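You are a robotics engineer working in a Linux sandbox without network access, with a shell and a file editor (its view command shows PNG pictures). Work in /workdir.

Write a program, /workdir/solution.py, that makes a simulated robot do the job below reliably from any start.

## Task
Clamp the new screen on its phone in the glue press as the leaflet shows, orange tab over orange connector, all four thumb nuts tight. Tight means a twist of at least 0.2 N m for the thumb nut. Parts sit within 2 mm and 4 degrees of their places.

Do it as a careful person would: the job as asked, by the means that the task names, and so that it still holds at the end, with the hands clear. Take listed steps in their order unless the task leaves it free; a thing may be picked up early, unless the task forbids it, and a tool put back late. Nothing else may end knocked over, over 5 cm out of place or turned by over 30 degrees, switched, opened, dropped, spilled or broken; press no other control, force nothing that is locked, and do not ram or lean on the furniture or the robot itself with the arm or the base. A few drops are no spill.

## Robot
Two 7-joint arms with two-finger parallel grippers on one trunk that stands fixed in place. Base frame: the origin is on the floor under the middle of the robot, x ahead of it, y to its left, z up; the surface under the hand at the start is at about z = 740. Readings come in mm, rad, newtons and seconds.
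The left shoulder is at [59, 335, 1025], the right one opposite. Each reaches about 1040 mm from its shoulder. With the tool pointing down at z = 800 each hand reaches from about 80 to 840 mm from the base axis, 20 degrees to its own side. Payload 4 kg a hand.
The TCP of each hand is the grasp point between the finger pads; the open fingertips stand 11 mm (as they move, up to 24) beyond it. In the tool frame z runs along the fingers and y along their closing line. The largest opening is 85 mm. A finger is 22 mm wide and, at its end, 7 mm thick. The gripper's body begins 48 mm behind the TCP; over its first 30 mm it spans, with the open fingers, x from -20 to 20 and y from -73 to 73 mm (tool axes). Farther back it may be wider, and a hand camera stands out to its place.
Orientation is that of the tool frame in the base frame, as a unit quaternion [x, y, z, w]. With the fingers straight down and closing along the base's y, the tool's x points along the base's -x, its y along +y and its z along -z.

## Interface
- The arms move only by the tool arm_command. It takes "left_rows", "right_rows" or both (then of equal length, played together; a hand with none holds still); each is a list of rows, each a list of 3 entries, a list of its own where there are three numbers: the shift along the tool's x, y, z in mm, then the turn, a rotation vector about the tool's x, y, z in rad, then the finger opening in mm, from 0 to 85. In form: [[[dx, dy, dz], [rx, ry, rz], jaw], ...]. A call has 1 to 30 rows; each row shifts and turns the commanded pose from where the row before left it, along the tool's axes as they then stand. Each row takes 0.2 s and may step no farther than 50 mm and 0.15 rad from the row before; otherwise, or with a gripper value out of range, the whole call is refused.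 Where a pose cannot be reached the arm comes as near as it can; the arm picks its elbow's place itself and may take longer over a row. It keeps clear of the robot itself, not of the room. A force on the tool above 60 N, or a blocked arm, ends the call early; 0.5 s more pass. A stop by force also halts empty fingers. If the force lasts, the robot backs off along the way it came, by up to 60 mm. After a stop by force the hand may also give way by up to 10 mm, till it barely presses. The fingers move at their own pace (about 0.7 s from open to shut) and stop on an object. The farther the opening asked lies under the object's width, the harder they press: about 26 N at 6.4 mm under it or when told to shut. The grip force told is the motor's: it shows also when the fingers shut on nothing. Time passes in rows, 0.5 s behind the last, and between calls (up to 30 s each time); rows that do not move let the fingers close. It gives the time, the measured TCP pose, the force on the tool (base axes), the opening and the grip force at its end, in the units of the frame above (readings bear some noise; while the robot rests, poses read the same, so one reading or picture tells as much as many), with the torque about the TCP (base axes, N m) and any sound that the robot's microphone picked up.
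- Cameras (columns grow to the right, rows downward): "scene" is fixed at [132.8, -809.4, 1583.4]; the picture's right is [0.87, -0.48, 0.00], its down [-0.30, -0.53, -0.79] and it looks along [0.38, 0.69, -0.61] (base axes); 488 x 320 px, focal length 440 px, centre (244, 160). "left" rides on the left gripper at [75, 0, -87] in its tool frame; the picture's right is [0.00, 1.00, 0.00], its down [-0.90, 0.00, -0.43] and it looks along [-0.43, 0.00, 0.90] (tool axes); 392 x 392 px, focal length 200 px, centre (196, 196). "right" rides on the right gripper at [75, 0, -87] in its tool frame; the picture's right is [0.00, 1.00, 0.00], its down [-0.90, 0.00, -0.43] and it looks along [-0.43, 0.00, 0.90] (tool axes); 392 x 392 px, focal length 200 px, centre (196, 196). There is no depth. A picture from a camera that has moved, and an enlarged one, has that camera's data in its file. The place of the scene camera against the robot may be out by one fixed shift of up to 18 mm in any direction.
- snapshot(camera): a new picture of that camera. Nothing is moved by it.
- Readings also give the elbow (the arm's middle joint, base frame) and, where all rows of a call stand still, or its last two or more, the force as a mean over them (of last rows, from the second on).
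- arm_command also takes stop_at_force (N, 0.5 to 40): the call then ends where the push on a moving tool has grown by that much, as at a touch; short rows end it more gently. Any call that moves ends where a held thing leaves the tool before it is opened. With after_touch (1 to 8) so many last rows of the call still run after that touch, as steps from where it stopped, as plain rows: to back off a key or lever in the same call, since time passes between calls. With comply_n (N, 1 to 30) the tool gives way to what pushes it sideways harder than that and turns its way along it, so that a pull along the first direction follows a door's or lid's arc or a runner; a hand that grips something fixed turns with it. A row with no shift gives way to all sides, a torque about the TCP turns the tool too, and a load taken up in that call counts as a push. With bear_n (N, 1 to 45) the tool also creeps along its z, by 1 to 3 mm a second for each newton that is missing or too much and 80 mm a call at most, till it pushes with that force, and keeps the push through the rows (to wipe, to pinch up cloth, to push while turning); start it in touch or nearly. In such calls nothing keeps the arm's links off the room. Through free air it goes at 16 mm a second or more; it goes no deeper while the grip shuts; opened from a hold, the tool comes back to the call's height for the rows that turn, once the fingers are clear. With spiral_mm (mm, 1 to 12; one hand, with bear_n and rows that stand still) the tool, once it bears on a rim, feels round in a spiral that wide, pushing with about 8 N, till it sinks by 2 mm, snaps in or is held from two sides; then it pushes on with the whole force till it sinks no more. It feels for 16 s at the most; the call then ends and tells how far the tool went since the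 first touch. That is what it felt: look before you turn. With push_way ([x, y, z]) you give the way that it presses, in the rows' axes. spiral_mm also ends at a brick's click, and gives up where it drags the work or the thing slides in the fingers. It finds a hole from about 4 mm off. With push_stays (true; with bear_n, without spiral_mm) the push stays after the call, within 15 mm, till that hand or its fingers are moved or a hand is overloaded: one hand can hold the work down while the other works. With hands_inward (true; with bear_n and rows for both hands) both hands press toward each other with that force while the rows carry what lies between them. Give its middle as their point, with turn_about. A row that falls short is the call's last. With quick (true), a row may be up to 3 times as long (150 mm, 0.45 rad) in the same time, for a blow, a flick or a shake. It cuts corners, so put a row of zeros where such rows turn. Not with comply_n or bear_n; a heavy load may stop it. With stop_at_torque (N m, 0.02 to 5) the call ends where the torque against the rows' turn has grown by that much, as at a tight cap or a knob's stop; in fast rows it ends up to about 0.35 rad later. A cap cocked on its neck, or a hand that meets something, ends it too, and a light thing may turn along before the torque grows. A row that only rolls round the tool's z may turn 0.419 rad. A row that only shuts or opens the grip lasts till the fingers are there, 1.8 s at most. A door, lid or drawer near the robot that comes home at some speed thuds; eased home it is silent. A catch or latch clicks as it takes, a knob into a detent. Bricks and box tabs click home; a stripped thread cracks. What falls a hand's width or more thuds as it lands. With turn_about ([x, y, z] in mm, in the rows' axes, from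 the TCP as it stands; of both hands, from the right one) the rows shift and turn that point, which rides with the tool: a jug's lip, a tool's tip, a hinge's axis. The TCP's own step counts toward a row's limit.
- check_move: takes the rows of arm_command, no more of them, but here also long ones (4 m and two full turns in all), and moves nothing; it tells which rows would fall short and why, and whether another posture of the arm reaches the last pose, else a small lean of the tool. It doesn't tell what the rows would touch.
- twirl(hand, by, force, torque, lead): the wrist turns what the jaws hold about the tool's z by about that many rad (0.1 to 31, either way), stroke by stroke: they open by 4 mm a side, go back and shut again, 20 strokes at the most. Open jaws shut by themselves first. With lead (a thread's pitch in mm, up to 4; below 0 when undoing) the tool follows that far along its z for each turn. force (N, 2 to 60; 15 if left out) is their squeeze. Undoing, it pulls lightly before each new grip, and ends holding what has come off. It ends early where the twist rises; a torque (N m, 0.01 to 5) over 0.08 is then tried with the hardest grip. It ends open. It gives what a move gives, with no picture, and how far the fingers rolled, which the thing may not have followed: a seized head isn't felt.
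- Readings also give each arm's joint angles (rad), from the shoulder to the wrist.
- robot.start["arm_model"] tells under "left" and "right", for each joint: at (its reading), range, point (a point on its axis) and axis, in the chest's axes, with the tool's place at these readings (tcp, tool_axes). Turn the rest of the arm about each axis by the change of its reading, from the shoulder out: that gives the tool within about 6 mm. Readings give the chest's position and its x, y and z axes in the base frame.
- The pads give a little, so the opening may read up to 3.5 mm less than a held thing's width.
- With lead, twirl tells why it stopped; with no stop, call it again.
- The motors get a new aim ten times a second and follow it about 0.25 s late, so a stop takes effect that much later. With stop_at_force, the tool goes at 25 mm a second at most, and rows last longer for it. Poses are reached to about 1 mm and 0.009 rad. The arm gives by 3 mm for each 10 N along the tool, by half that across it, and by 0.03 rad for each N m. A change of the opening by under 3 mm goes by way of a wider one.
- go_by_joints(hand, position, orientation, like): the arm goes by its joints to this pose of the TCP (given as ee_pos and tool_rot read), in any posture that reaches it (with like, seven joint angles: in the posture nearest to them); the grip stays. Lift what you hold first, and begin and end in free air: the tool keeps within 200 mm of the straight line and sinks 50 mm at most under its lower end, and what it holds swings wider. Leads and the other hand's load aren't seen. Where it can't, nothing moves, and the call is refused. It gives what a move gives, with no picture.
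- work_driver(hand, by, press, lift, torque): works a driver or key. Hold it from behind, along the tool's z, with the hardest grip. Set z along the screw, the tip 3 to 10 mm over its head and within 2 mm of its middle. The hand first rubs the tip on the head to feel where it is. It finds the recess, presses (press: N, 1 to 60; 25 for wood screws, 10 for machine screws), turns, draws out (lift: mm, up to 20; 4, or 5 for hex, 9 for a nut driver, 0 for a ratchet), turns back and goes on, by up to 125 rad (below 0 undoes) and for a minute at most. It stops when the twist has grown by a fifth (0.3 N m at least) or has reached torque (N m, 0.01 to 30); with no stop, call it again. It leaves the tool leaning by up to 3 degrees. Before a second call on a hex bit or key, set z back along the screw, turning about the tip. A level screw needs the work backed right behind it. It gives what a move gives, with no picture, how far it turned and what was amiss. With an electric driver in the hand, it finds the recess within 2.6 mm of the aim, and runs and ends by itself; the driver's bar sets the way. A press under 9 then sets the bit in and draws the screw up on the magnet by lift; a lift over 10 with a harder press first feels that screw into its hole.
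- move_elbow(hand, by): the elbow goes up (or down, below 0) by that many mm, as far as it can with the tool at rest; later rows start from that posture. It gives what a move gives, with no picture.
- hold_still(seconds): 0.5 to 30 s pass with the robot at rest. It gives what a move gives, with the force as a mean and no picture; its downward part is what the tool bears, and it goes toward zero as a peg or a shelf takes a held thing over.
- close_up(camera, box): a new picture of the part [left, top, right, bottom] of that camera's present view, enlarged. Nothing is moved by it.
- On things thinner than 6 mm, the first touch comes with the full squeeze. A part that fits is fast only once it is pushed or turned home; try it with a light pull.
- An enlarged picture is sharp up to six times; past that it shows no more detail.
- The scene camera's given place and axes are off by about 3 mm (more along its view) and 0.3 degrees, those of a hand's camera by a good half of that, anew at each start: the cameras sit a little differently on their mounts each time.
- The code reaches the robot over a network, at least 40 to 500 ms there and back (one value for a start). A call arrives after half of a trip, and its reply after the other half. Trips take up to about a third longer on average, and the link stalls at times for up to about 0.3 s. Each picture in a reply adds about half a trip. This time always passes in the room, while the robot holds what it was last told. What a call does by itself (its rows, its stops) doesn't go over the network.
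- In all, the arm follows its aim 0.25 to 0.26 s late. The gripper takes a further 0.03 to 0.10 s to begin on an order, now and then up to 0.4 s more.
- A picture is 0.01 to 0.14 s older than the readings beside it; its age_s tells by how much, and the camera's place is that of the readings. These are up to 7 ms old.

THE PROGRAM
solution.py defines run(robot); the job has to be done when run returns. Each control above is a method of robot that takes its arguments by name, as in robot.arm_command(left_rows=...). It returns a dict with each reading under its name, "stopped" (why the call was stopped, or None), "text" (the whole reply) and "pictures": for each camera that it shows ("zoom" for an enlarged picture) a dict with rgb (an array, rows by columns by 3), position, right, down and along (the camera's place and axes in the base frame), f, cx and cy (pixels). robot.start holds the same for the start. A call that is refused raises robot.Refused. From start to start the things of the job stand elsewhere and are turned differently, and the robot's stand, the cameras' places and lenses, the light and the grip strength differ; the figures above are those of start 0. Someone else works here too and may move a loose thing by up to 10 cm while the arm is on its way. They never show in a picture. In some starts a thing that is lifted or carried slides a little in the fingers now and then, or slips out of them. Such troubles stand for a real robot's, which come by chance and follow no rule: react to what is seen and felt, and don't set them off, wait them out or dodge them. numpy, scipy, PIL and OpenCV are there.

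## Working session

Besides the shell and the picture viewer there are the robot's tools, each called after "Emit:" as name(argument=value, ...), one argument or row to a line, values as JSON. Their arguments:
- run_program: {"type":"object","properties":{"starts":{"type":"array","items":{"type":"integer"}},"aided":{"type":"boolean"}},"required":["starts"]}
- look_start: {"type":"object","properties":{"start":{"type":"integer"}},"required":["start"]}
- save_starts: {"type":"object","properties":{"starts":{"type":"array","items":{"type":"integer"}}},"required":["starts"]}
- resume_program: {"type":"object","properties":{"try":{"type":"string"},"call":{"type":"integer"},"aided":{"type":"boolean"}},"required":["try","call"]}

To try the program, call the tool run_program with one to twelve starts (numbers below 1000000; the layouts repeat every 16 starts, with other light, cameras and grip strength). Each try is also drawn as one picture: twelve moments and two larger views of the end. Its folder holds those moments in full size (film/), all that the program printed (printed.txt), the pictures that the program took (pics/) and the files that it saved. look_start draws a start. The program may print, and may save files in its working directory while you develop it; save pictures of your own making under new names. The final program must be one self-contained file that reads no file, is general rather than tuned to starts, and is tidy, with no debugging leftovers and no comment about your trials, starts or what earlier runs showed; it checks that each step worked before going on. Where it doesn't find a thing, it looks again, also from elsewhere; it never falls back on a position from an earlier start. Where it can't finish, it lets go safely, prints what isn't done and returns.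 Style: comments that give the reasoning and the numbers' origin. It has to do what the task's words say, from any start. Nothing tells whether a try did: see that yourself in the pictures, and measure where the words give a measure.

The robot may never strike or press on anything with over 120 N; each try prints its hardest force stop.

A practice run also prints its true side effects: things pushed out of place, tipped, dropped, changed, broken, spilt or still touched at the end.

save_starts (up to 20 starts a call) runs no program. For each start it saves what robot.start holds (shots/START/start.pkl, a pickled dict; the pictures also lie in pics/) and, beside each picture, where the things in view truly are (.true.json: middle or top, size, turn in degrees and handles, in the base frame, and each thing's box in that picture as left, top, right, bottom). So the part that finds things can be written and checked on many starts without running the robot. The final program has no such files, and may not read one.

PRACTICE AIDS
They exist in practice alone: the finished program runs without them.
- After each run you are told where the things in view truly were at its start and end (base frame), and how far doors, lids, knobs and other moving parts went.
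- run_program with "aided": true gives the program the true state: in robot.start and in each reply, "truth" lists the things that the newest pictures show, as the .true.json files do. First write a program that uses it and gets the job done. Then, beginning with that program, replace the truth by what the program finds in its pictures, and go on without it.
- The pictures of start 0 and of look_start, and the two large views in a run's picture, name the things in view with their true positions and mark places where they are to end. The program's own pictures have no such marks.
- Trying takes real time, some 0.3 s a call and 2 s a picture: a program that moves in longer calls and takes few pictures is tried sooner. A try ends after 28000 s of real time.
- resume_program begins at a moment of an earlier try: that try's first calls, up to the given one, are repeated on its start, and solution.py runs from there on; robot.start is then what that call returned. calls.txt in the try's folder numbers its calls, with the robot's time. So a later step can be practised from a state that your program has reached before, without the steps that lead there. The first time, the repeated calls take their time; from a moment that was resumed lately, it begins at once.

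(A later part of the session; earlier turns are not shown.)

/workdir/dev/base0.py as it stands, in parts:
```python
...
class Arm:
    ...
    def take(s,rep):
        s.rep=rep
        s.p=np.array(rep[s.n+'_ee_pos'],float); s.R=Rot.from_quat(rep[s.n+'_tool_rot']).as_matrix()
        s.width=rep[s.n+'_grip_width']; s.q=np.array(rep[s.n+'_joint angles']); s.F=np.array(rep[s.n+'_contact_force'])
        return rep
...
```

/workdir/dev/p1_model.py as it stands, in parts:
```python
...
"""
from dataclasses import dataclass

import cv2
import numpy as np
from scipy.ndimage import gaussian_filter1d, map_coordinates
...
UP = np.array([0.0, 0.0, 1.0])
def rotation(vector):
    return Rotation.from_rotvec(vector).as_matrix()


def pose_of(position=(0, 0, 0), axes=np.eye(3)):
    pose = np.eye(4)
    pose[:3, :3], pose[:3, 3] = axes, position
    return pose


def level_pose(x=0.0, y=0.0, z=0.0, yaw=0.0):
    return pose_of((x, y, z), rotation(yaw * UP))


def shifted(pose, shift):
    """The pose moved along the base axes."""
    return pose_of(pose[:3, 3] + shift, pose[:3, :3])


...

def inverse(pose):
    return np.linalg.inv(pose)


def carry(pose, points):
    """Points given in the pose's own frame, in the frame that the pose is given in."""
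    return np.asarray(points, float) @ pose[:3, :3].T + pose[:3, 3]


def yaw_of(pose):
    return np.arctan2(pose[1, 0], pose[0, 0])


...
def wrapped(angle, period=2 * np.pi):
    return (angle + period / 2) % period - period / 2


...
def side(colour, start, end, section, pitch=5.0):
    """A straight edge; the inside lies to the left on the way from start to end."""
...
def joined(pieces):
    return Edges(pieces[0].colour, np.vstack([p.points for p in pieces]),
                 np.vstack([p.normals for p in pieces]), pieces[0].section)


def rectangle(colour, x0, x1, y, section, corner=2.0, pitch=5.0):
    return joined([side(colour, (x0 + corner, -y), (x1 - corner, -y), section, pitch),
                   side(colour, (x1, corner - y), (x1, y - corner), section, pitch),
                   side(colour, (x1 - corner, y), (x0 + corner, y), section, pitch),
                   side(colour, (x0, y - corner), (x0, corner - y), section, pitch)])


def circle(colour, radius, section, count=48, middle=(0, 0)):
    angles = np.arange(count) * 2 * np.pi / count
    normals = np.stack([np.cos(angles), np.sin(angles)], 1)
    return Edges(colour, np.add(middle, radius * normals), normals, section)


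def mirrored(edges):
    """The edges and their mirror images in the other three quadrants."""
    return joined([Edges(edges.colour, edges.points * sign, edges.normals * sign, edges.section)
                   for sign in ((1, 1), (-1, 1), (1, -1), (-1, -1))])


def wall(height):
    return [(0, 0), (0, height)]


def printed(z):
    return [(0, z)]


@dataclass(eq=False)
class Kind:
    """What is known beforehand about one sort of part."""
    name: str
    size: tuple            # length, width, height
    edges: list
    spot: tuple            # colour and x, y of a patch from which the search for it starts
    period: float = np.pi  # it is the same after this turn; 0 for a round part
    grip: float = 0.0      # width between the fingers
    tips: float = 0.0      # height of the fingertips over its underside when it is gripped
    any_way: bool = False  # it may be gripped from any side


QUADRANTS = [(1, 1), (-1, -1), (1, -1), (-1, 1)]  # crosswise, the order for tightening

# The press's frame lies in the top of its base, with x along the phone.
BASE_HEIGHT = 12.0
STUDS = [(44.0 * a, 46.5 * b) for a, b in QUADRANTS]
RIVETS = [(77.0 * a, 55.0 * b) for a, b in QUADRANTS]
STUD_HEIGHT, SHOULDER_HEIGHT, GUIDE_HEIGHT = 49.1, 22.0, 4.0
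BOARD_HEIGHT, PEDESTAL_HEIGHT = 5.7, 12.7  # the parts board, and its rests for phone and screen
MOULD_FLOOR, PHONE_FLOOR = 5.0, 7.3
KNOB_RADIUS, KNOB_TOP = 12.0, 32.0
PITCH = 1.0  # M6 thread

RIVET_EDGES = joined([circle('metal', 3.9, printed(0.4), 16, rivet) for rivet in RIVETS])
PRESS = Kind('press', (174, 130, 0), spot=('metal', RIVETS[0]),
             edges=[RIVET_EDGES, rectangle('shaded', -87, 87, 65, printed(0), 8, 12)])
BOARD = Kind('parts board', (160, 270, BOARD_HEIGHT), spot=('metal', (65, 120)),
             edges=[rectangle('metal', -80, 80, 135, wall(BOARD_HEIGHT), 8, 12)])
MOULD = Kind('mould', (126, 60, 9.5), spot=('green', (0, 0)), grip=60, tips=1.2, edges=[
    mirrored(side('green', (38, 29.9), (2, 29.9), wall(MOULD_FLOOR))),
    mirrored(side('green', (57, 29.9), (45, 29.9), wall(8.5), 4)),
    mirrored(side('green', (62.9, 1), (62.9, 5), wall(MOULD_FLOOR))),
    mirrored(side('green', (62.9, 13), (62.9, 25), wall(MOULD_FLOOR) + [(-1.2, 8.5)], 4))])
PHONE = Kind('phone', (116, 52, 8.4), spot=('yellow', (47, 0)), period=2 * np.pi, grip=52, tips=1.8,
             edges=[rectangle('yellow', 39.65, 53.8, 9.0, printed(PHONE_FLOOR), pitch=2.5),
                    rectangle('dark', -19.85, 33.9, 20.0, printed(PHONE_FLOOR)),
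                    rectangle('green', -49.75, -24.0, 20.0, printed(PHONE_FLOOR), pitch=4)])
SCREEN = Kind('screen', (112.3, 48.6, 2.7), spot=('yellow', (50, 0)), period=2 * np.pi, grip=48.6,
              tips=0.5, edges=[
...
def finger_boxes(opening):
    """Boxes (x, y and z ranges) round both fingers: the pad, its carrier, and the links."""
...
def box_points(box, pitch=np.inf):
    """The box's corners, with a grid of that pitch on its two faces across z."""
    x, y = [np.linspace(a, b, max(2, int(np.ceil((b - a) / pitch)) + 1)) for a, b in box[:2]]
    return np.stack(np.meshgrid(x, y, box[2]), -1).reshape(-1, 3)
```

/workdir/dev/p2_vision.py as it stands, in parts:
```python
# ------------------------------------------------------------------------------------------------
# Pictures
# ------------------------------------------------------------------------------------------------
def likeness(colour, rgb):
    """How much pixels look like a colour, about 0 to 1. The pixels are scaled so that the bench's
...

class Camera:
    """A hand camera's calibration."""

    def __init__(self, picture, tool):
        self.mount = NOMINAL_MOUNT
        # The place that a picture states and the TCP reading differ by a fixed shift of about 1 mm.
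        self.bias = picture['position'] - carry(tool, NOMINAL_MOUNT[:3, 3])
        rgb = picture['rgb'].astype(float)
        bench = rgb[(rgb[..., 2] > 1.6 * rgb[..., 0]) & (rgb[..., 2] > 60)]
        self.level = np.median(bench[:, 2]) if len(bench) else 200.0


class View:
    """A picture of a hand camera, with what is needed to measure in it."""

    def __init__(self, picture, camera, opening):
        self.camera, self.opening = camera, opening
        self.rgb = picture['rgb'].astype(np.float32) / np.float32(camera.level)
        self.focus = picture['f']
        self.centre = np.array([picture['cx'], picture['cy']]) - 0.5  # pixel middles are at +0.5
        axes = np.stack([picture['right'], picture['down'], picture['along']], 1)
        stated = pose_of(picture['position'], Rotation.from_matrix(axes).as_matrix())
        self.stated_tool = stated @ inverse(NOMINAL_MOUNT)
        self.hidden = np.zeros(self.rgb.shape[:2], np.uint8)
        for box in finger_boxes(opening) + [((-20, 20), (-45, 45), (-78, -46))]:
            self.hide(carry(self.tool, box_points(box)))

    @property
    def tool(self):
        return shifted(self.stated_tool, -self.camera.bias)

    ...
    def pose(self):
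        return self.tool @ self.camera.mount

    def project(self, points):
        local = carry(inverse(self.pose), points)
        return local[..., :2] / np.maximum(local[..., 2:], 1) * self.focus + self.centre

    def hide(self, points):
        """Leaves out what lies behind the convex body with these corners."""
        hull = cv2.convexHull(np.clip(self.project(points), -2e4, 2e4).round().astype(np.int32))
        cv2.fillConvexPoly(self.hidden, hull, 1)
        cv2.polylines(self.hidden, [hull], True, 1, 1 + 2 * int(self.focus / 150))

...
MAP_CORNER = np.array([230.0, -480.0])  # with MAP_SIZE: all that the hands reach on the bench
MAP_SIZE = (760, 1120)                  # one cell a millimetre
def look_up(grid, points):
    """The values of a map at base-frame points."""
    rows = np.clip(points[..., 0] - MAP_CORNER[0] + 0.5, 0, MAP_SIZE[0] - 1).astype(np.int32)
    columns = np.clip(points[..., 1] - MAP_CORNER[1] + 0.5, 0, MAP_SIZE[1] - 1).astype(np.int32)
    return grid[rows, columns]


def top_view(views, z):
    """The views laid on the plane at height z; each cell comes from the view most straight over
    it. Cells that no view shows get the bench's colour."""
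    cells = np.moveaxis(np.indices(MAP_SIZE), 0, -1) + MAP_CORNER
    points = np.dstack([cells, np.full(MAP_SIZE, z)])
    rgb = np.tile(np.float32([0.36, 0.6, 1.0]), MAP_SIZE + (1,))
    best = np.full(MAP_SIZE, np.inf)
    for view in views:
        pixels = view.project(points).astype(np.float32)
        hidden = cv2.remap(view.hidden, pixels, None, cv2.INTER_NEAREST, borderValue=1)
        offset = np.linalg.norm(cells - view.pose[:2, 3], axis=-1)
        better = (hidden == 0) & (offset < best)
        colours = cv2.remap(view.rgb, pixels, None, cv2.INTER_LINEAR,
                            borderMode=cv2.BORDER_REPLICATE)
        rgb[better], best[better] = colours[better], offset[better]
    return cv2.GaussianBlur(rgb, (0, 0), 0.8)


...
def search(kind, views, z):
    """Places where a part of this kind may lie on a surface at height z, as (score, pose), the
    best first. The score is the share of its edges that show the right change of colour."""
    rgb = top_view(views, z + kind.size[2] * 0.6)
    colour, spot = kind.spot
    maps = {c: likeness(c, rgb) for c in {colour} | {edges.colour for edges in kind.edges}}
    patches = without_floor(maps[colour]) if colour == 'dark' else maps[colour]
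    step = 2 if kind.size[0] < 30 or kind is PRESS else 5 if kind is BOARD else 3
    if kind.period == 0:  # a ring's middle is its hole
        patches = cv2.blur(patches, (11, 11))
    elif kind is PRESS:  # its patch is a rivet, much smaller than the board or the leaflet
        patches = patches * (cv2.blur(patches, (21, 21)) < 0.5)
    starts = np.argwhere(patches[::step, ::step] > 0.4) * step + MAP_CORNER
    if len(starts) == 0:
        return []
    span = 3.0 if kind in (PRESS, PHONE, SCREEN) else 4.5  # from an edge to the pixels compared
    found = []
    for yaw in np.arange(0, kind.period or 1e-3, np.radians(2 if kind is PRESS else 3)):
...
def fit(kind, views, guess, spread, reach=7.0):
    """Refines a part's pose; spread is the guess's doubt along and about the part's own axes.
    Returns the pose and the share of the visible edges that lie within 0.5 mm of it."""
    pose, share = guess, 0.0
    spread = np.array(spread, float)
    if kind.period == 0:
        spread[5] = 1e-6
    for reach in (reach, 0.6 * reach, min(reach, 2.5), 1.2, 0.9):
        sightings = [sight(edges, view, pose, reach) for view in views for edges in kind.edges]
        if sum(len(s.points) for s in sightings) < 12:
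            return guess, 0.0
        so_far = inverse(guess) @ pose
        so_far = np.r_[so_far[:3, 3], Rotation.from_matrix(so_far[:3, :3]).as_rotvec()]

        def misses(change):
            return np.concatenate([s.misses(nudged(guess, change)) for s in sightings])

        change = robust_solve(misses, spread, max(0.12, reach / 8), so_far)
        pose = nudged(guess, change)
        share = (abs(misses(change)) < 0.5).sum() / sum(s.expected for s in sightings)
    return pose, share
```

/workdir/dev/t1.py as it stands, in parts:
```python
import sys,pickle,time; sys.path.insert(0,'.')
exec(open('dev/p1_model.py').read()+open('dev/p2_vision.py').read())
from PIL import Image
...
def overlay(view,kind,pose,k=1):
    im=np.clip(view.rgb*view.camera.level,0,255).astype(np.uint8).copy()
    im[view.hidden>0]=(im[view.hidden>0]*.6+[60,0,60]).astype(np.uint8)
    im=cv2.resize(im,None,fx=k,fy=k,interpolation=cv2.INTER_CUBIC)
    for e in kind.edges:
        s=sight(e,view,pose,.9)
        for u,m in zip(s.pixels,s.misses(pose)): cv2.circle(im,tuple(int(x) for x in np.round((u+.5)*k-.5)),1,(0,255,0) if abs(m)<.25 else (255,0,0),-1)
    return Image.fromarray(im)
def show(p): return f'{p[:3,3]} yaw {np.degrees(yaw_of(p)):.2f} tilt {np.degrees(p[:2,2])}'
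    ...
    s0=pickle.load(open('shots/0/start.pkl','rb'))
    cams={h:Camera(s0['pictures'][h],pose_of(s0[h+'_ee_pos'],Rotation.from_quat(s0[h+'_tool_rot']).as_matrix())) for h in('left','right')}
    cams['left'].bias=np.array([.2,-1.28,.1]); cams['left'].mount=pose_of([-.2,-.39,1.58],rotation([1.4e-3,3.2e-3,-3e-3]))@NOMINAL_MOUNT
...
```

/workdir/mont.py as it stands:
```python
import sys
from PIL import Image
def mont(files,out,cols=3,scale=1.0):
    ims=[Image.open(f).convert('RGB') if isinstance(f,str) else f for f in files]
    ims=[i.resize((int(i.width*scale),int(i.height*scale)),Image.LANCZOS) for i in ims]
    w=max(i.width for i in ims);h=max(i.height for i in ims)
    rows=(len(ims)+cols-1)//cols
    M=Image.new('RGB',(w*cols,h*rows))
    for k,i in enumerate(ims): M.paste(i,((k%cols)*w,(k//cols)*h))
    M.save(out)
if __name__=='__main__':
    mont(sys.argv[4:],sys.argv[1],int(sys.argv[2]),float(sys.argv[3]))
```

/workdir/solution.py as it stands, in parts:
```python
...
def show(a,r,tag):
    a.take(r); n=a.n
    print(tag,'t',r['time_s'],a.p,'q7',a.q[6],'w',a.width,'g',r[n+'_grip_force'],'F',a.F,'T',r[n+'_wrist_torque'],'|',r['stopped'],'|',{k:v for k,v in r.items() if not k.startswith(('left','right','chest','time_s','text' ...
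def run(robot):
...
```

```bash
cd /workdir; python3 - <<'E'
import re
s=open('dev/p1_model.py').read()
a=s.index('@dataclass(eq=False)\nclass Kind')
head=s[:a]
head=head.replace("from dataclasses import dataclass\n","from dataclasses import dataclass\nfrom functools import lru_cache\nfrom itertools import product\n")
head=head.replace('''def inverse(pose):''','''def raised(pose, height):
    return shifted(pose, height * UP)


def change_between(pose, other):
    """The shift and turn that nudge the one pose into the other."""
    step = inverse(pose) @ other
    return np.r_[step[:3, 3], Rotation.from_matrix(step[:3, :3]).as_rotvec()]


def inverse(pose):''')
tail='''@dataclass(eq=False)
class Kind:
    """What is known beforehand about one sort of part."""
    name: str
    size: tuple            # length, width, height
    edges: list
    spot: tuple            # colour and x, y of a patch from which the search for it starts
    period: float = np.pi  # it is the same after this turn; 0 for a round part
    grip: float = 0.0      # width between the fingers
    tips: float = 0.0      # height of the fingertips over its underside when it is gripped
    posts: tuple = ()      # x, y, radius and top of round things that stand on it

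    @property
    def round(self):
        return self.period == 0


QUADRANTS = [(1, 1), (-1, -1), (1, -1), (-1, 1)]  # crosswise, the order for tightening

# The press's frame lies in the top of its base, with x along the phone.
BASE_HEIGHT = 12.0
STUDS = [(44.0 * a, 46.5 * b) for a, b in QUADRANTS]
RIVETS = [(77.0 * a, 55.0 * b) for a, b in QUADRANTS]
STUD_HEIGHT, SHOULDER_HEIGHT, GUIDE_HEIGHT = 49.1, 22.0, 4.0
BOARD_HEIGHT, PEDESTAL_HEIGHT = 5.7, 12.7  # the parts board, and its rests for phone and screen
MOULD_FLOOR, PHONE_FLOOR = 5.0, 7.3
KNOB_RADIUS, KNOB_TOP = 12.0, 32.0
PITCH = 1.0  # M6 thread

RIVET_EDGES = joined([circle('metal', 3.9, printed(0.4), 16, rivet) for rivet in RIVETS])
PRESS = Kind('press', (174, 130, 0), spot=('metal', RIVETS[0]),
             edges=[RIVET_EDGES, rectangle('shaded', -87, 87, 65, printed(0), 8, 12)],
             posts=tuple((*stud, *post) for stud in STUDS
                         for post in ((3, STUD_HEIGHT), (6, SHOULDER_HEIGHT))))
BOARD = Kind('parts board', (160, 270, BOARD_HEIGHT), spot=('metal', (65, 120)),
             edges=[rectangle('metal', -80, 80, 135, wall(BOARD_HEIGHT), 8, 12)])
MOULD = Kind('mould', (126, 60, 9.5), spot=('green', (0, 0)), grip=60, tips=1.5, edges=[
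    mirrored(side('green', (38, 29.9), (2, 29.9), wall(MOULD_FLOOR))),
    mirrored(side('green', (57, 29.9), (45, 29.9), wall(8.5), 4)),
    mirrored(side('green', (62.9, 1), (62.9, 5), wall(MOULD_FLOOR))),
    mirrored(side('green', (62.9, 13), (62.9, 25), wall(MOULD_FLOOR) + [(-1.2, 8.5)], 4))])
PHONE = Kind('phone', (116, 52, 8.4), spot=('yellow', (47, 0)), period=2 * np.pi, grip=52, tips=1.8,
             edges=[rectangle('yellow', 39.65, 53.8, 9.0, printed(PHONE_FLOOR), pitch=2.5),
                    rectangle('dark', -19.85, 33.9, 20.0, printed(PHONE_FLOOR)),
                    rectangle('green', -49.75, -24.0, 20.0, printed(PHONE_FLOOR), pitch=4)])
SCREEN = Kind('screen', (112.3, 48.6, 2.7), spot=('yellow', (50, 0)), period=2 * np.pi, grip=48.6,
              tips=0.8, edges=[
                  rectangle('yellow', 43.7, 56.1, 9.05, printed(2.7), pitch=2),
                  mirrored(side('dark', (51, 24.3), (2, 24.3), printed(2.6))),
                  mirrored(side('dark', (56.1, 12), (56.1, 20), printed(2.6), 2.5)),
                  side('dark', (-56.1, 9), (-56.1, -9), printed(2.6), 3)])
PAD = Kind('pressure pad', (112, 48, 8.6), spot=('red', (0, 0)), grip=48, tips=2.0,
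           edges=[rectangle('red', -55.8, 55.8, 24, wall(8.4), 5, 4)])
PLATE = Kind('press plate', (132, 120, 8), spot=('dark', (0, 0)), grip=2 * KNOB_RADIUS, tips=12.0,
             posts=((0, 0, KNOB_RADIUS, KNOB_TOP),),
             edges=[rectangle('pale', -66, 66, 60, wall(8), 4),
                    circle('dark', KNOB_RADIUS, [(0, 8), (0, KNOB_TOP - 0.5)], 24)])
BUFFER = Kind('rubber buffer', (18, 18, 10), spot=('yellow', (0, 0)), period=0, grip=18, tips=1.8,
              edges=[circle('yellow', 8.95, wall(9.8))])
NUT = Kind('thumb nut', (26, 26, 14), spot=('dark', (0, 0)), period=0, grip=26, tips=2.0,
           edges=[circle('dark', 12.45, [(0, 0.3), (0, 13.6)])])

NEEDED = {MOULD: 1, PHONE: 1, SCREEN: 1, PAD: 1, PLATE: 1, BUFFER: 4, NUT: 4}  # in leaflet order


@dataclass(eq=False)
class Part:
    kind: Kind
    pose: np.ndarray

    def corners(self, margin=0.0):
        """The corners of a box round the part."""
        length, width, height = self.kind.size
        return carry(self.pose, [(a * (length / 2 + margin), b * (width / 2 + margin), z)
                                 for a, b in QUADRANTS for z in (0, height)])

    def beside(self, points):
        """How far points lie outside the part's outline (below 0: inside), and how far over it."""
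        local = carry(inverse(self.pose), points)
        length, width, height = self.kind.size
        if self.kind.round:
            return np.hypot(local[..., 0], local[..., 1]) - length / 2, local[..., 2] - height
        out = abs(local[..., :2]) - (length / 2, width / 2)
        return (np.linalg.norm(np.maximum(out, 0), axis=-1) + np.minimum(out.max(-1), 0),
                local[..., 2] - height)

    def clearance(self, points):
        """How near the points come to the part. Heights count fourfold, being known that much
        better than places."""
        aside, over = self.beside(points)
        gaps = [np.maximum(aside, 4 * over).min()]
        local = carry(inverse(self.pose), points)
        for x, y, radius, top in self.kind.posts:
            aside = np.hypot(local[:, 0] - x, local[:, 1] - y) - radius
            gaps.append(np.maximum(aside, 4 * (local[:, 2] - top)).min())
        return min(gaps)


# ------------------------------------------------------------------------------------------------
# The hand, in the tool's frame
# ------------------------------------------------------------------------------------------------

TOOL_DOWN = np.diag([-1.0, 1.0, -1.0])
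CAMERA_PITCH = np.arctan2(0.43, 0.9028)
NOMINAL_MOUNT = pose_of((75, 0, -87.5), np.array([
    [0, 1, 0], [-np.cos(CAMERA_PITCH), 0, -np.sin(CAMERA_PITCH)],
    [-np.sin(CAMERA_PITCH), 0, np.cos(CAMERA_PITCH)]]).T)
FINGER_HALF_WIDTH = 11.0


def tip_reach(opening):
    """How far the fingertips stand beyond the TCP. They swing on a link 57.5 mm long, whose end
    stands 37 mm out when they are open: 10.8 mm then, 23.9 mm when they are shut."""
    return 10.8 + np.sqrt(57.5 ** 2 - (37 - (85 - opening) / 2) ** 2) - 44.0


def prism(x_range, outline):
    """The 2 x 2 x 2 corners of a body with a four-sided outline in y and z."""
    return np.array([[(x, y, z) for y, z in outline] for x in x_range], float).reshape(2, 2, 2, 3)


def block(x_range, y_range, z_range):
    return prism(x_range, list(product(y_range, z_range)))


def finger_bodies(opening):
    """The pad, its carrier and the links of both fingers."""
    tip, face = tip_reach(opening), opening / 2
    one = [block((-FINGER_HALF_WIDTH, FINGER_HALF_WIDTH), (face, face + 7.5), (tip - 38, tip)),
           prism((-13.5, 13.5), [(face + 3, tip - 48), (face + 6, tip - 19),
                                 (face + 28, tip - 48), (face + 12, tip - 19)]),
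           prism((-20, 20), [(7, -78), (face + 2, tip - 39), (70, -78), (face + 31, tip - 46)])]
    return one + [body * (1, -1, 1) for body in one]


PALM = block((-20, 20), (-45, 45), (-78, -48))
HOUSING = block((-40, 40), (-45, 45), (-140, -78))
CAMERA_BODY = block((50, 105), (-25, 25), (-118, -78))


def filled(body, pitch):
    """Points all through a body, no farther apart than the pitch."""
    for axis in range(3):
        first, last = np.moveaxis(body, axis, 0)
        count = int(np.ceil(np.linalg.norm(last - first, axis=-1).max() / pitch)) + 1
        body = np.linspace(first, last, count, axis=axis)
    return body.reshape(-1, 3)


@lru_cache(maxsize=None)
def hand_points(opening, shut):
    """Points of the hand as it shuts from one opening to another."""
    fingers = [filled(body, 6) for width in (opening, shut) for body in finger_bodies(width)]
    return np.vstack(fingers + [filled(body, 20) for body in (PALM, HOUSING, CAMERA_BODY)])


'''
open('dev/p1_model.py','w').write(head+tail)

s=open('dev/p2_vision.py').read()
s=s.replace('''        for box in finger_boxes(opening) + [((-20, 20), (-45, 45), (-78, -46))]:
            self.hide(carry(self.tool, box_points(box)))
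''','''        for body in finger_bodies(opening) + [PALM]:
            self.hide(carry(self.tool, body.reshape(-1, 3)))
''').replace("1 + 2 * int(self.focus / 150))","1 + int(self.focus / 150))")
s=s.replace('''        so_far = inverse(guess) @ pose
        so_far = np.r_[so_far[:3, 3], Rotation.from_matrix(so_far[:3, :3]).as_rotvec()]
''','').replace("max(0.12, reach / 8), so_far)","max(0.12, reach / 8), change_between(guess, pose))").replace("if kind.period == 0:\n        spread","if kind.round:\n        spread")
a=s.index('def top_view'); b=s.index('# ------------------------------------------------------------------------------------------------\n# Fine')
s=s[:a]+'''def map_points(z):
    """The base-frame point of each map cell, on the plane at height z."""
    return np.dstack([np.moveaxis(np.indices(MAP_SIZE), 0, -1) + MAP_CORNER, np.full(MAP_SIZE, z)])


def top_view(views, z):
    """The views laid on the plane at height z; each cell comes from the view most straight over
    it. Cells that no view shows are black, like the floor."""
    rgb = np.zeros(MAP_SIZE + (3,), np.float32)
    best = np.full(MAP_SIZE, np.inf, np.float32)
    rows, columns = np.indices(MAP_SIZE, np.float32, sparse=True)
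    on_plane = np.array([[0, 1, MAP_CORNER[0]], [1, 0, MAP_CORNER[1]], [0, 0, z], [0, 0, 1]])
    for view in views:
        lens = np.array([[view.focus, 0, view.centre[0]], [0, view.focus, view.centre[1]], [0, 0, 1]])
        warp = (lens @ inverse(view.pose)[:3] @ on_plane, MAP_SIZE[::-1])
        hidden = cv2.warpPerspective(view.hidden, *warp, borderValue=1,
                                     flags=cv2.WARP_INVERSE_MAP | cv2.INTER_NEAREST)
        colours = cv2.warpPerspective(view.rgb, *warp, borderMode=cv2.BORDER_REPLICATE,
                                      flags=cv2.WARP_INVERSE_MAP | cv2.INTER_LINEAR)
        x, y = view.pose[:2, 3] - MAP_CORNER
        offset = np.hypot(rows - x, columns - y)
        better = (hidden == 0) & (offset < best)
        rgb[better], best[better] = colours[better], offset[better]
    return cv2.GaussianBlur(rgb, (0, 0), 0.8)


def small_patches(patches, largest):
    """Drops the patches of more than so many square millimetres."""
    _, labels, stats, _ = cv2.connectedComponentsWithStats((patches > 0.4).astype(np.uint8))
    return patches * (stats[labels, cv2.CC_STAT_AREA] < largest)


def search(kind, views, z):
    """Places where a part of this kind may lie on a surface at height z, as (score, pose), the
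    best first. The score is the share of its edges that show the right change of colour."""
    rgb = top_view(views, z + kind.size[2] * 0.6)
    colour, spot = kind.spot
    maps = {c: likeness(c, rgb) for c in {colour} | {edges.colour for edges in kind.edges}}
    patches = maps[colour]
    if kind is PRESS:  # a rivet has 50 square mm; the board and the leaflet are grey too
        patches = small_patches(patches, 200)
    elif colour == 'dark':  # the screen has 5500; the floor is dark too
        patches = small_patches(patches, 9000)
    if kind.round:  # a ring's middle is its hole
        patches = cv2.blur(patches, (11, 11))
    step = 2 if kind.round or kind is PRESS else 5 if kind is BOARD else 3
    starts = np.argwhere(patches[::step, ::step] > 0.4) * step + MAP_CORNER
    if len(starts) == 0:
        return []
    span = 3.0 if kind in (PRESS, PHONE, SCREEN) else 4.5  # from an edge to the pixels compared
    found = []
    for yaw in np.arange(0, kind.period or 1e-3, np.radians(2 if kind is PRESS else 3)):
        turn = rotation(yaw * UP)[:2, :2]
        middles = (starts - turn @ spot).astype(np.float32)
        steps = []
        for edges in kind.edges:
            thin = slice(None, None, 1 + len(edges.points) // 50)
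            points, normals = edges.points[thin] @ turn.T, edges.normals[thin] @ turn.T
            inner, outer = [look_up(maps[edges.colour], middles[:, None] + (points + d * normals))
                            for d in (-span, span)]
            steps.append(np.clip(inner - outer, 0, 1))
        scores = np.hstack(steps).mean(1)
        found += [(scores[i], *middles[i], yaw) for i in np.flatnonzero(scores > 0.35)]
    found = np.array(sorted(found, reverse=True)).reshape(-1, 4)
    places = []
    while len(found) and len(places) < 16:
        score, x, y, yaw = found[0]
        near = np.linalg.norm(found[:, 1:3] - (x, y), axis=1) < 0.8 * kind.size[1]
        # The score has a flat top, so its middle is a better guess than its highest point.
        turns = wrapped(found[:, 3] - yaw, kind.period or 1)
        top = near & (found[:, 0] > score - 0.04) & (abs(turns) < 0.2)
        places.append((score, level_pose(*found[top, 1:3].mean(0), z, yaw + turns[top].mean())))
        found = found[~near]
    return places


'''+s[b:]
open('dev/p2_vision.py','w').write(s)
E
cat > dev/p3_arm.py <<'E'
# ------------------------------------------------------------------------------------------------
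# The arms
# ------------------------------------------------------------------------------------------------

class Trouble(Exception):
    """A step has gone wrong; the bench has to be looked over before it is tried again."""


# From the arm model: the wrist lies 309.5 mm behind the TCP and at most 736 mm from the shoulder.
WRIST, REACH = 309.5, 731.0
# The roll is the tool's heading as seen from its shoulder: at pi the camera is on the far side.
# The last joint ends just short of 0 and 2 pi, and near its ends the elbow swings out.
LEAST_ROLL, MOST_ROLL = 0.55, 5.75
ROW_SHIFT, ROW_TURN, ROW_ROLL, CALL_ROWS = 45.0, 0.145, 0.41, 30  # inside the interface's limits


def tool_pose(position, heading, lean=(0, 0, 0)):
    """The tool pointing down, turned to a heading and then tipped by the rotation vector lean."""
    return pose_of(position, rotation(lean) @ rotation(heading * UP) @ TOOL_DOWN)


def lean_of(tool):
    axis = np.cross(-UP, tool[:3, 2])
    sine = np.linalg.norm(axis)
    return axis * np.arctan2(sine, -tool[2, 2]) / max(sine, 1e-9)


def heading_of(tool):
    return yaw_of(rotation(-lean_of(tool)) @ tool[:3, :3] @ TOOL_DOWN)


class Arm:
    def __init__(self, robot, name):
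        self.robot, self.name = robot, name
        self.side = 1 if name == 'left' else -1
        self.shoulder = np.array([60.0, 330.0 * self.side, 1025.0])
        self.read(robot.start)
        self.jaw = min(self.width, 85.0)  # the opening asked for
        self.lens = robot.start['pictures'][name]
        self.camera = Camera(self.lens, self.pose)

    def read(self, reply):
        def reading(key):
            return np.array(reply[f'{self.name}_{key}'], float)

        self.pose = pose_of(reading('ee_pos'), Rotation.from_quat(reading('tool_rot')).as_matrix())
        self.width = float(reading('grip_width'))
        self.force, self.torque = reading('contact_force'), reading('wrist_torque')
        self.elbow = reading('elbow')
        # The last joint tells the roll roughly, but without doubt about whole turns.
        rough = np.pi - self.side * reading('joint angles')[6]
        self.roll = rough + wrapped(self.roll_at(self.pose) - rough)

    def bearing(self, position):
        return np.arctan2(position[1] - self.shoulder[1], position[0] - self.shoulder[0])

    def roll_at(self, tool):
        return (heading_of(tool) - self.bearing(tool[:3, 3])) % (2 * np.pi)

    def stretch(self, tool):
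        """The distance from shoulder to wrist."""
        return np.linalg.norm(tool[:3, 3] - WRIST * tool[:3, 2] - self.shoulder)

    def within_reach(self, tool):
        """The pose, tipped about the TCP towards the shoulder as far as the arm's length asks."""
        if self.stretch(tool) <= REACH:
            return tool
        home, back = self.shoulder - tool[:3, 3], -tool[:3, 2]
        distance = np.linalg.norm(home)
        allowed = (distance ** 2 + WRIST ** 2 - REACH ** 2) / (2 * distance * WRIST)
        excess = np.arccos(back @ home / distance) - np.arccos(min(allowed, 1))
        axis = np.cross(back, home)
        return pose_of(tool[:3, 3], rotation(axis / np.linalg.norm(axis) * excess) @ tool[:3, :3])

    def play(self, changes, **options):
        """Runs rows of six numbers each. Returns why they were stopped, or None."""
        rows = [[list(map(float, c[:3])), list(map(float, c[3:])), float(self.jaw)] for c in changes]
        for first in range(0, len(rows), CALL_ROWS):
            options[f'{self.name}_rows'] = rows[first:first + CALL_ROWS]
            reply = self.robot.arm_command(**options)
            self.read(reply)
            if reply['stopped']:
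                return reply['stopped']
        return None

    def way_to(self, goal, step):
        """Rows along the straight line to a pose, rolling the way that the last joint allows."""
        start, end = self.pose[:3, 3], goal[:3, 3]
        headings = self.bearing(start) + self.roll, self.bearing(end) + self.roll_at(goal)
        count = int(np.linalg.norm(end - start) / step) + 1
        while True:
            stages = zip(*[np.linspace(a, b, count + 1)[1:] for a, b in (
                (start, end), headings, (lean_of(self.pose), lean_of(goal)))])
            poses = [self.pose] + [self.within_reach(tool_pose(*stage)) for stage in stages]
            changes = np.array([change_between(a, b) for a, b in zip(poses, poses[1:])])
            turn = max(np.linalg.norm(changes[:, 3:], axis=1).max(), np.ptp(headings) / count)
            if turn <= ROW_TURN:
                return changes
            count = max(count + 1, int(count * turn / ROW_TURN))

    def move(self, goal):
        """Goes through free air."""
        stopped = self.play(self.way_to(goal, ROW_SHIFT))
        if stopped:
            raise Trouble(f'the {self.name} arm was {stopped}')

    def feel(self, goal, step=5.0, force=6.0):
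        """Goes until it touches something, and tells whether it did. A stop comes 0.25 s late and
        the arm gives by 1 mm for 3 N, so each mm of the step adds some 4 N to the touch."""
        return self.play(self.way_to(goal, step), stop_at_force=force) is not None

    def settle(self, goal, points, tolerance):
        """The joints come to rest up to 1 mm off, anew each time. Corrects until the points (in
        the tool's frame) are within the tolerance of where the goal has them, seen from above."""
        for attempt in range(12):
            off = (carry(self.pose, points) - carry(goal, points)) * (1, 1, 0.4)
            if np.linalg.norm(off, axis=1).max() < tolerance * (1 + attempt / 12):
                return
            self.feel(goal)

    def set_jaw(self, opening):
        self.jaw = float(np.clip(opening, 0, 85))
        self.play([np.zeros(6)])

    def look(self, points):
        """A close-up that takes in these points."""
        local = carry(inverse(self.pose @ self.camera.mount), points)
        pixels = local[:, :2] / np.maximum(local[:, 2:], 1) * self.lens['f']
        pixels += self.lens['cx'], self.lens['cy']
        whole = len(self.lens['rgb'])
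        size = np.clip(np.ptp(pixels, axis=0).max(), whole / 6, whole)  # sharp up to six times
        corner = np.clip((pixels.min(0) + pixels.max(0) - size) / 2, 0, whole - size)
        return self.close_up([*corner, *(corner + size)])

    def close_up(self, box):
        reply = self.robot.close_up(camera=self.name, box=[float(v) for v in box])
        picture = reply['pictures']['zoom']
        self.camera.note(picture, self.pose)
        return View(picture, self.camera, self.width)


E
python3 - <<'E'
s=open('/workdir/dev/p2_vision.py').read()
s=s.replace('''        # The place that a picture states and the TCP reading differ by a fixed shift of about 1 mm.
        self.bias = picture['position'] - carry(tool, NOMINAL_MOUNT[:3, 3])
''','''        self.shifts = []
        self.note(picture, tool)
''').replace('''if len(bench) else 200.0
''','''if len(bench) else 200.0

    def note(self, picture, tool):
        """The place that a picture states and the TCP's reading differ by a fixed shift of about
        1 mm. Its median over all pictures so far is taken as the bias."""
        self.shifts.append(stated_tool(picture)[:3, 3] - tool[:3, 3])
        self.bias = np.median(self.shifts, axis=0)
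''').replace('''class Camera:''','''def stated_tool(picture):
    """The tool's pose as a picture's data give it; its axes are finer than the readings'."""
    axes = np.stack([picture['right'], picture['down'], picture['along']], 1)
    stated = pose_of(picture['position'], Rotation.from_matrix(axes).as_matrix())
    return stated @ inverse(NOMINAL_MOUNT)


class Camera:''').replace('''        axes = np.stack([picture['right'], picture['down'], picture['along']], 1)
        stated = pose_of(picture['position'], Rotation.from_matrix(axes).as_matrix())
        self.stated_tool = stated @ inverse(NOMINAL_MOUNT)
        self.hidden''','''        self.stated_tool = stated_tool(picture)
        self.hidden''')
open('/workdir/dev/p2_vision.py','w').write(s)
E
python3 dev/t1.py
```

```text
[np.float64(180.0), np.float64(250.0)]
phone [639.85 315.86 753.07] yaw -90.17 tilt [ 0.07 -0.17] 1.0 0.44 [640.  349.9 840.2]
phone [639.91 315.91 753.12] yaw -90.17 tilt [0.33 0.01] 1.0 0.39 [603.8 348.6 827.7]
screen [550.14 316.3  753.53] yaw -90.17 tilt [-0.42  0.08] 0.85 0.64 [549.4 349.9 839.6]
screen [549.57 315.97 753.54] yaw -90.33 tilt [-0.22  0.35] 0.78 0.47 [512.1 347.2 827. ]
mould [782.17 179.81 743.33] yaw -89.42 tilt [-0.2  -2.88] 1.0 0.57 [776.6 215.4 840.1]
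mould [782.22 179.48 743.56] yaw -89.48 tilt [-0.19 -2.86] 0.98 0.57 [744.1 219.  814.1]
pressure pad [548.71 129.8  739.62] yaw 171.00 tilt [0.45 3.46] 0.96 0.31 [549.4 163.9 840.3]
press plate [ 681.84 -120.27  740.23] yaw -100.39 tilt [ 0.29 -0.16] 0.92 0.29 [ 683.7 -154.   840.2]
press plate [ 680.54 -117.96  740.38] yaw -100.51 tilt [-0.23 -0.48] 0.89 0.34 [ 658.4 -119.1  851.3]
press plate [ 681.59 -120.49  739.35] yaw -100.42 tilt [0.11 0.06] 0.88 0.36 [ 635.6 -158.1  836. ]
thumb nut [ 486.32 -244.66  735.6 ] yaw -0.00 tilt [0.   0.19] 0.71 0.26 [ 486.3 -276.   841.3]
rubber buffer [545.68   1.86 740.44] yaw 0.00 tilt [ 0.13 -0.01] 1.0 0.18 [545.7 -30.  839.8]
thumb nut [622.75 144.55 801.82] yaw 0.00 tilt [-0.14  0.01] 0.87 0.15 [627.5 144.6 832.1]
thumb nut [624.04 143.96 797.26] yaw 0.00 tilt [-0.12  0.02] 0.85 0.15 [628.  143.9 826.9]
thumb nut [631.24 146.99 796.6 ] yaw -0.00 tilt [0.18 0.1 ] 0.81 0.18 [627.7 143.9 826.1]
press [(np.float64(0.55), [674.0, 98.0], 90)] 0.7
parts board [(np.float64(0.99), [640.0, 315.0], 90), (np.float64(0.46), [361.0, 437.0], 0), (np.float64(0.4), [870.0, -8.0], 0)] 1.5
mould [(np.float64(0.95), [782.0, 180.0], 89), (np.float64(0.38), [786.0, 230.0], 84), (np.float64(0.38), [782.0, 131.0], 91)] 0.4
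phone [(np.float64(0.83), [641.0, 316.0], -90)] 0.7
screen [(np.float64(0.64), [550.0, 317.0], -90), (np.float64(0.37), [639.0, 320.0], -86)] 0.7
pressure pad [(np.float64(1.0), [550.0, 130.0], 171), (np.float64(0.48), [510.0, 136.0], 171), (np.float64(0.46), [592.0, 122.0], 170)] 0.3
press plate [(np.float64(0.8), [690.0, -120.0], 80), (np.float64(0.58), [567.0, 327.0], 89), (np.float64(0.5), [678.0, -2.0], 144), (np.float64(0.48), [646.0, 200.0], 64), (np.float64(0.39), [478.0, 202.0], 101), (np.float64(0.37), [662.0, 328.0], 92)] 1.1
rubber buffer [(np.float64(0.98), [648.0, 270.0], 0), (np.float64(0.96), [543.0, 56.0], 0), (np.float64(0.96), [594.0, -8.0], 0), (np.float64(0.95), [553.0, 266.0], 0), (np.float64(0.91), [549.0, 3.0], 0), (np.float64(0.81), [649.0, -225.0], 0)] 0.2
thumb nut [(np.float64(1.0), [477.0, 202.0], 0), (np.float64(0.99), [675.0, -3.0], 0), (np.float64(0.99), [642.0, 199.0], 0), (np.float64(0.93), [489.0, -241.0], 0), (np.float64(0.79), [702.0, -122.0], 0), (np.float64(0.53), [654.0, 292.0], 0), (np.float64(0.51), [636.0, 292.0], 0)] 0.5
```

```bash
cd /workdir; cat > dev/t2.py <<'E'
exec(open('dev/t1.py').read().split("if __name__")[0])
L=pickle.load(open('runs/004_start0/log.pkl','rb'));L3=pickle.load(open('runs/006_start0/log.pkl','rb'));L7=pickle.load(open('runs/007_start0/log.pkl','rb'))
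s0=pickle.load(open('shots/0/start.pkl','rb'))
cams={h:Camera(s0['pictures'][h],pose_of(s0[h+'_ee_pos'],Rotation.from_quat(s0[h+'_tool_rot']).as_matrix())) for h in('left','right')}
cams['left'].bias=np.array([.2,-1.28,.1]); cams['left'].mount=pose_of([-.2,-.39,1.58],rotation([1.4e-3,3.2e-3,-3e-3]))@NOMINAL_MOUNT
V=lambda l:View(l['pic'],cams[l['hand']],l['width'])
def draw(view,pts,k=2,gamma=.5):
    im=(255*np.clip(view.rgb*view.camera.level/255,0,1)**gamma).astype(np.uint8)
    im[view.hidden>0]=(im[view.hidden>0]*.8+[40,0,40]).astype(np.uint8)
    im=cv2.resize(im,None,fx=k,fy=k,interpolation=cv2.INTER_CUBIC)
    for u in view.project(pts): cv2.circle(im,tuple(int(x) for x in np.round((u+.5)*k-.5)),1,(255,0,0),-1)
    return Image.fromarray(im)
if __name__=='__main__':
    ims=[]
    for l,g in((L7[2],(628,143.9,801)),(L7[3],(627.8,143.9,800.2))):
        v=V(l); a=np.arange(24)*np.pi/12
        pts=np.vstack([np.c_[12.75*np.cos(a),12.75*np.sin(a),0*a+z]+g for z in(0,14)])
        ims.append(draw(v,pts,1.5))
    mont(ims,'pics/m1.png',2,1)
E
python3 dev/t2.py
```

```text
(no output)
```

View /workdir/pics/m1.png

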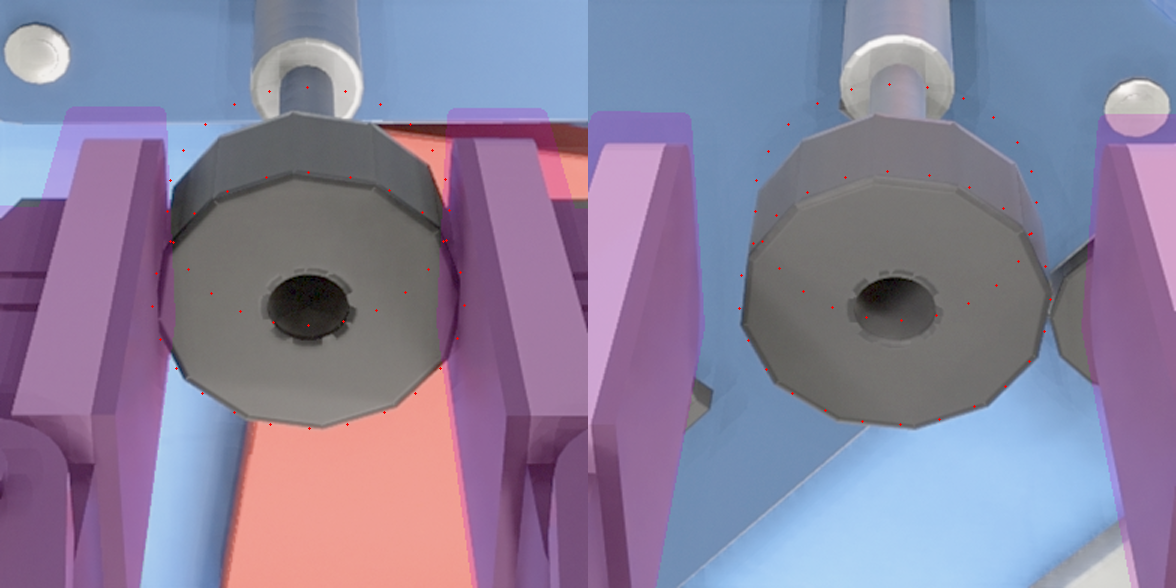

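```bash
cd /workdir; python3 - <<'E'
s=open('dev/p1_model.py').read()
s=s.replace("""NUT = Kind('thumb nut', (26, 26, 14), spot=('dark', (0, 0)), period=0, grip=26, tips=2.0,
           edges=[circle('dark', 12.45, [(0, 0.3), (0, 13.6)])])""","""# The nut's head has twelve sides, 26 mm across the corners, and stands on a neck 4 mm high.
NUT = Kind('thumb nut', (26, 26, 14), spot=('dark', (0, 0)), period=0, grip=26, tips=2.5,
           edges=[circle('dark', 12.65, [(0, 4.2), (0, 13.7)])])""")
s=s.replace("KNOB_RADIUS, KNOB_TOP = 12.0, 32.0","KNOB_RADIUS, KNOB_TOP = 12.0, 32.0")
open('dev/p1_model.py','w').write(s)
E
cat > dev/t3.py <<'E'
exec(open('dev/t2.py').read().split("if __name__=='__main__':\n    ims")[0])
for l,g in [(L7[i],(628,144,802)) for i in (1,2,3,4,5,6)]:
    v=V(l); p,sh=fit(NUT,[v],level_pose(*g),[5,5,6,.01,.01,.1]); print(show(p),round(sh,2),l['p'],l['width'])
ims=[]
for l,k,g in [(L3[16],PLATE,(681,-120,740,-1.75)),(L3[11],SCREEN,(550,316,752.7,-np.pi/2))]:
    v=V(l); p,sh=fit(k,[v],level_pose(*g),[5,5,.1,.001,.001,.1]); print(show(p),sh)
    ims.append(overlay(v,k,p,1.5))
mont(ims,'pics/m1.png',2,1)
E
python3 dev/t3.py
```

```text
[626.87 144.55 805.97] yaw 0.00 tilt [-0.05  0.01] 0.97 [627.5 144.6 832.1] 25.4
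[627.59 143.93 800.78] yaw 0.00 tilt [-0.02  0.  ] 0.92 [628.  143.9 826.9] 25.4
[628.45 144.54 800.03] yaw -0.00 tilt [0.02 0.02] 0.98 [627.7 143.9 826.1] 35.9
[628.61 144.53 798.89] yaw -0.00 tilt [0.02 0.06] 0.94 [628.1 144.  826.1] 39.8
[628.57 144.76 797.98] yaw 0.00 tilt [-0.01  0.02] 0.96 [628.  143.9 825. ] 38.5
[628.72 143.85 795.71] yaw 0.00 tilt [ 0.03 -0.07] 1.0 [627.7 144.6 822.9] 37.5
[ 680.55 -117.79  740.09] yaw -100.44 tilt [ 0.02 -0.02] 0.8833333333333333
[550.02 315.99 752.85] yaw -90.12 tilt [-0.02 -0.02] 0.9213483146067416
```

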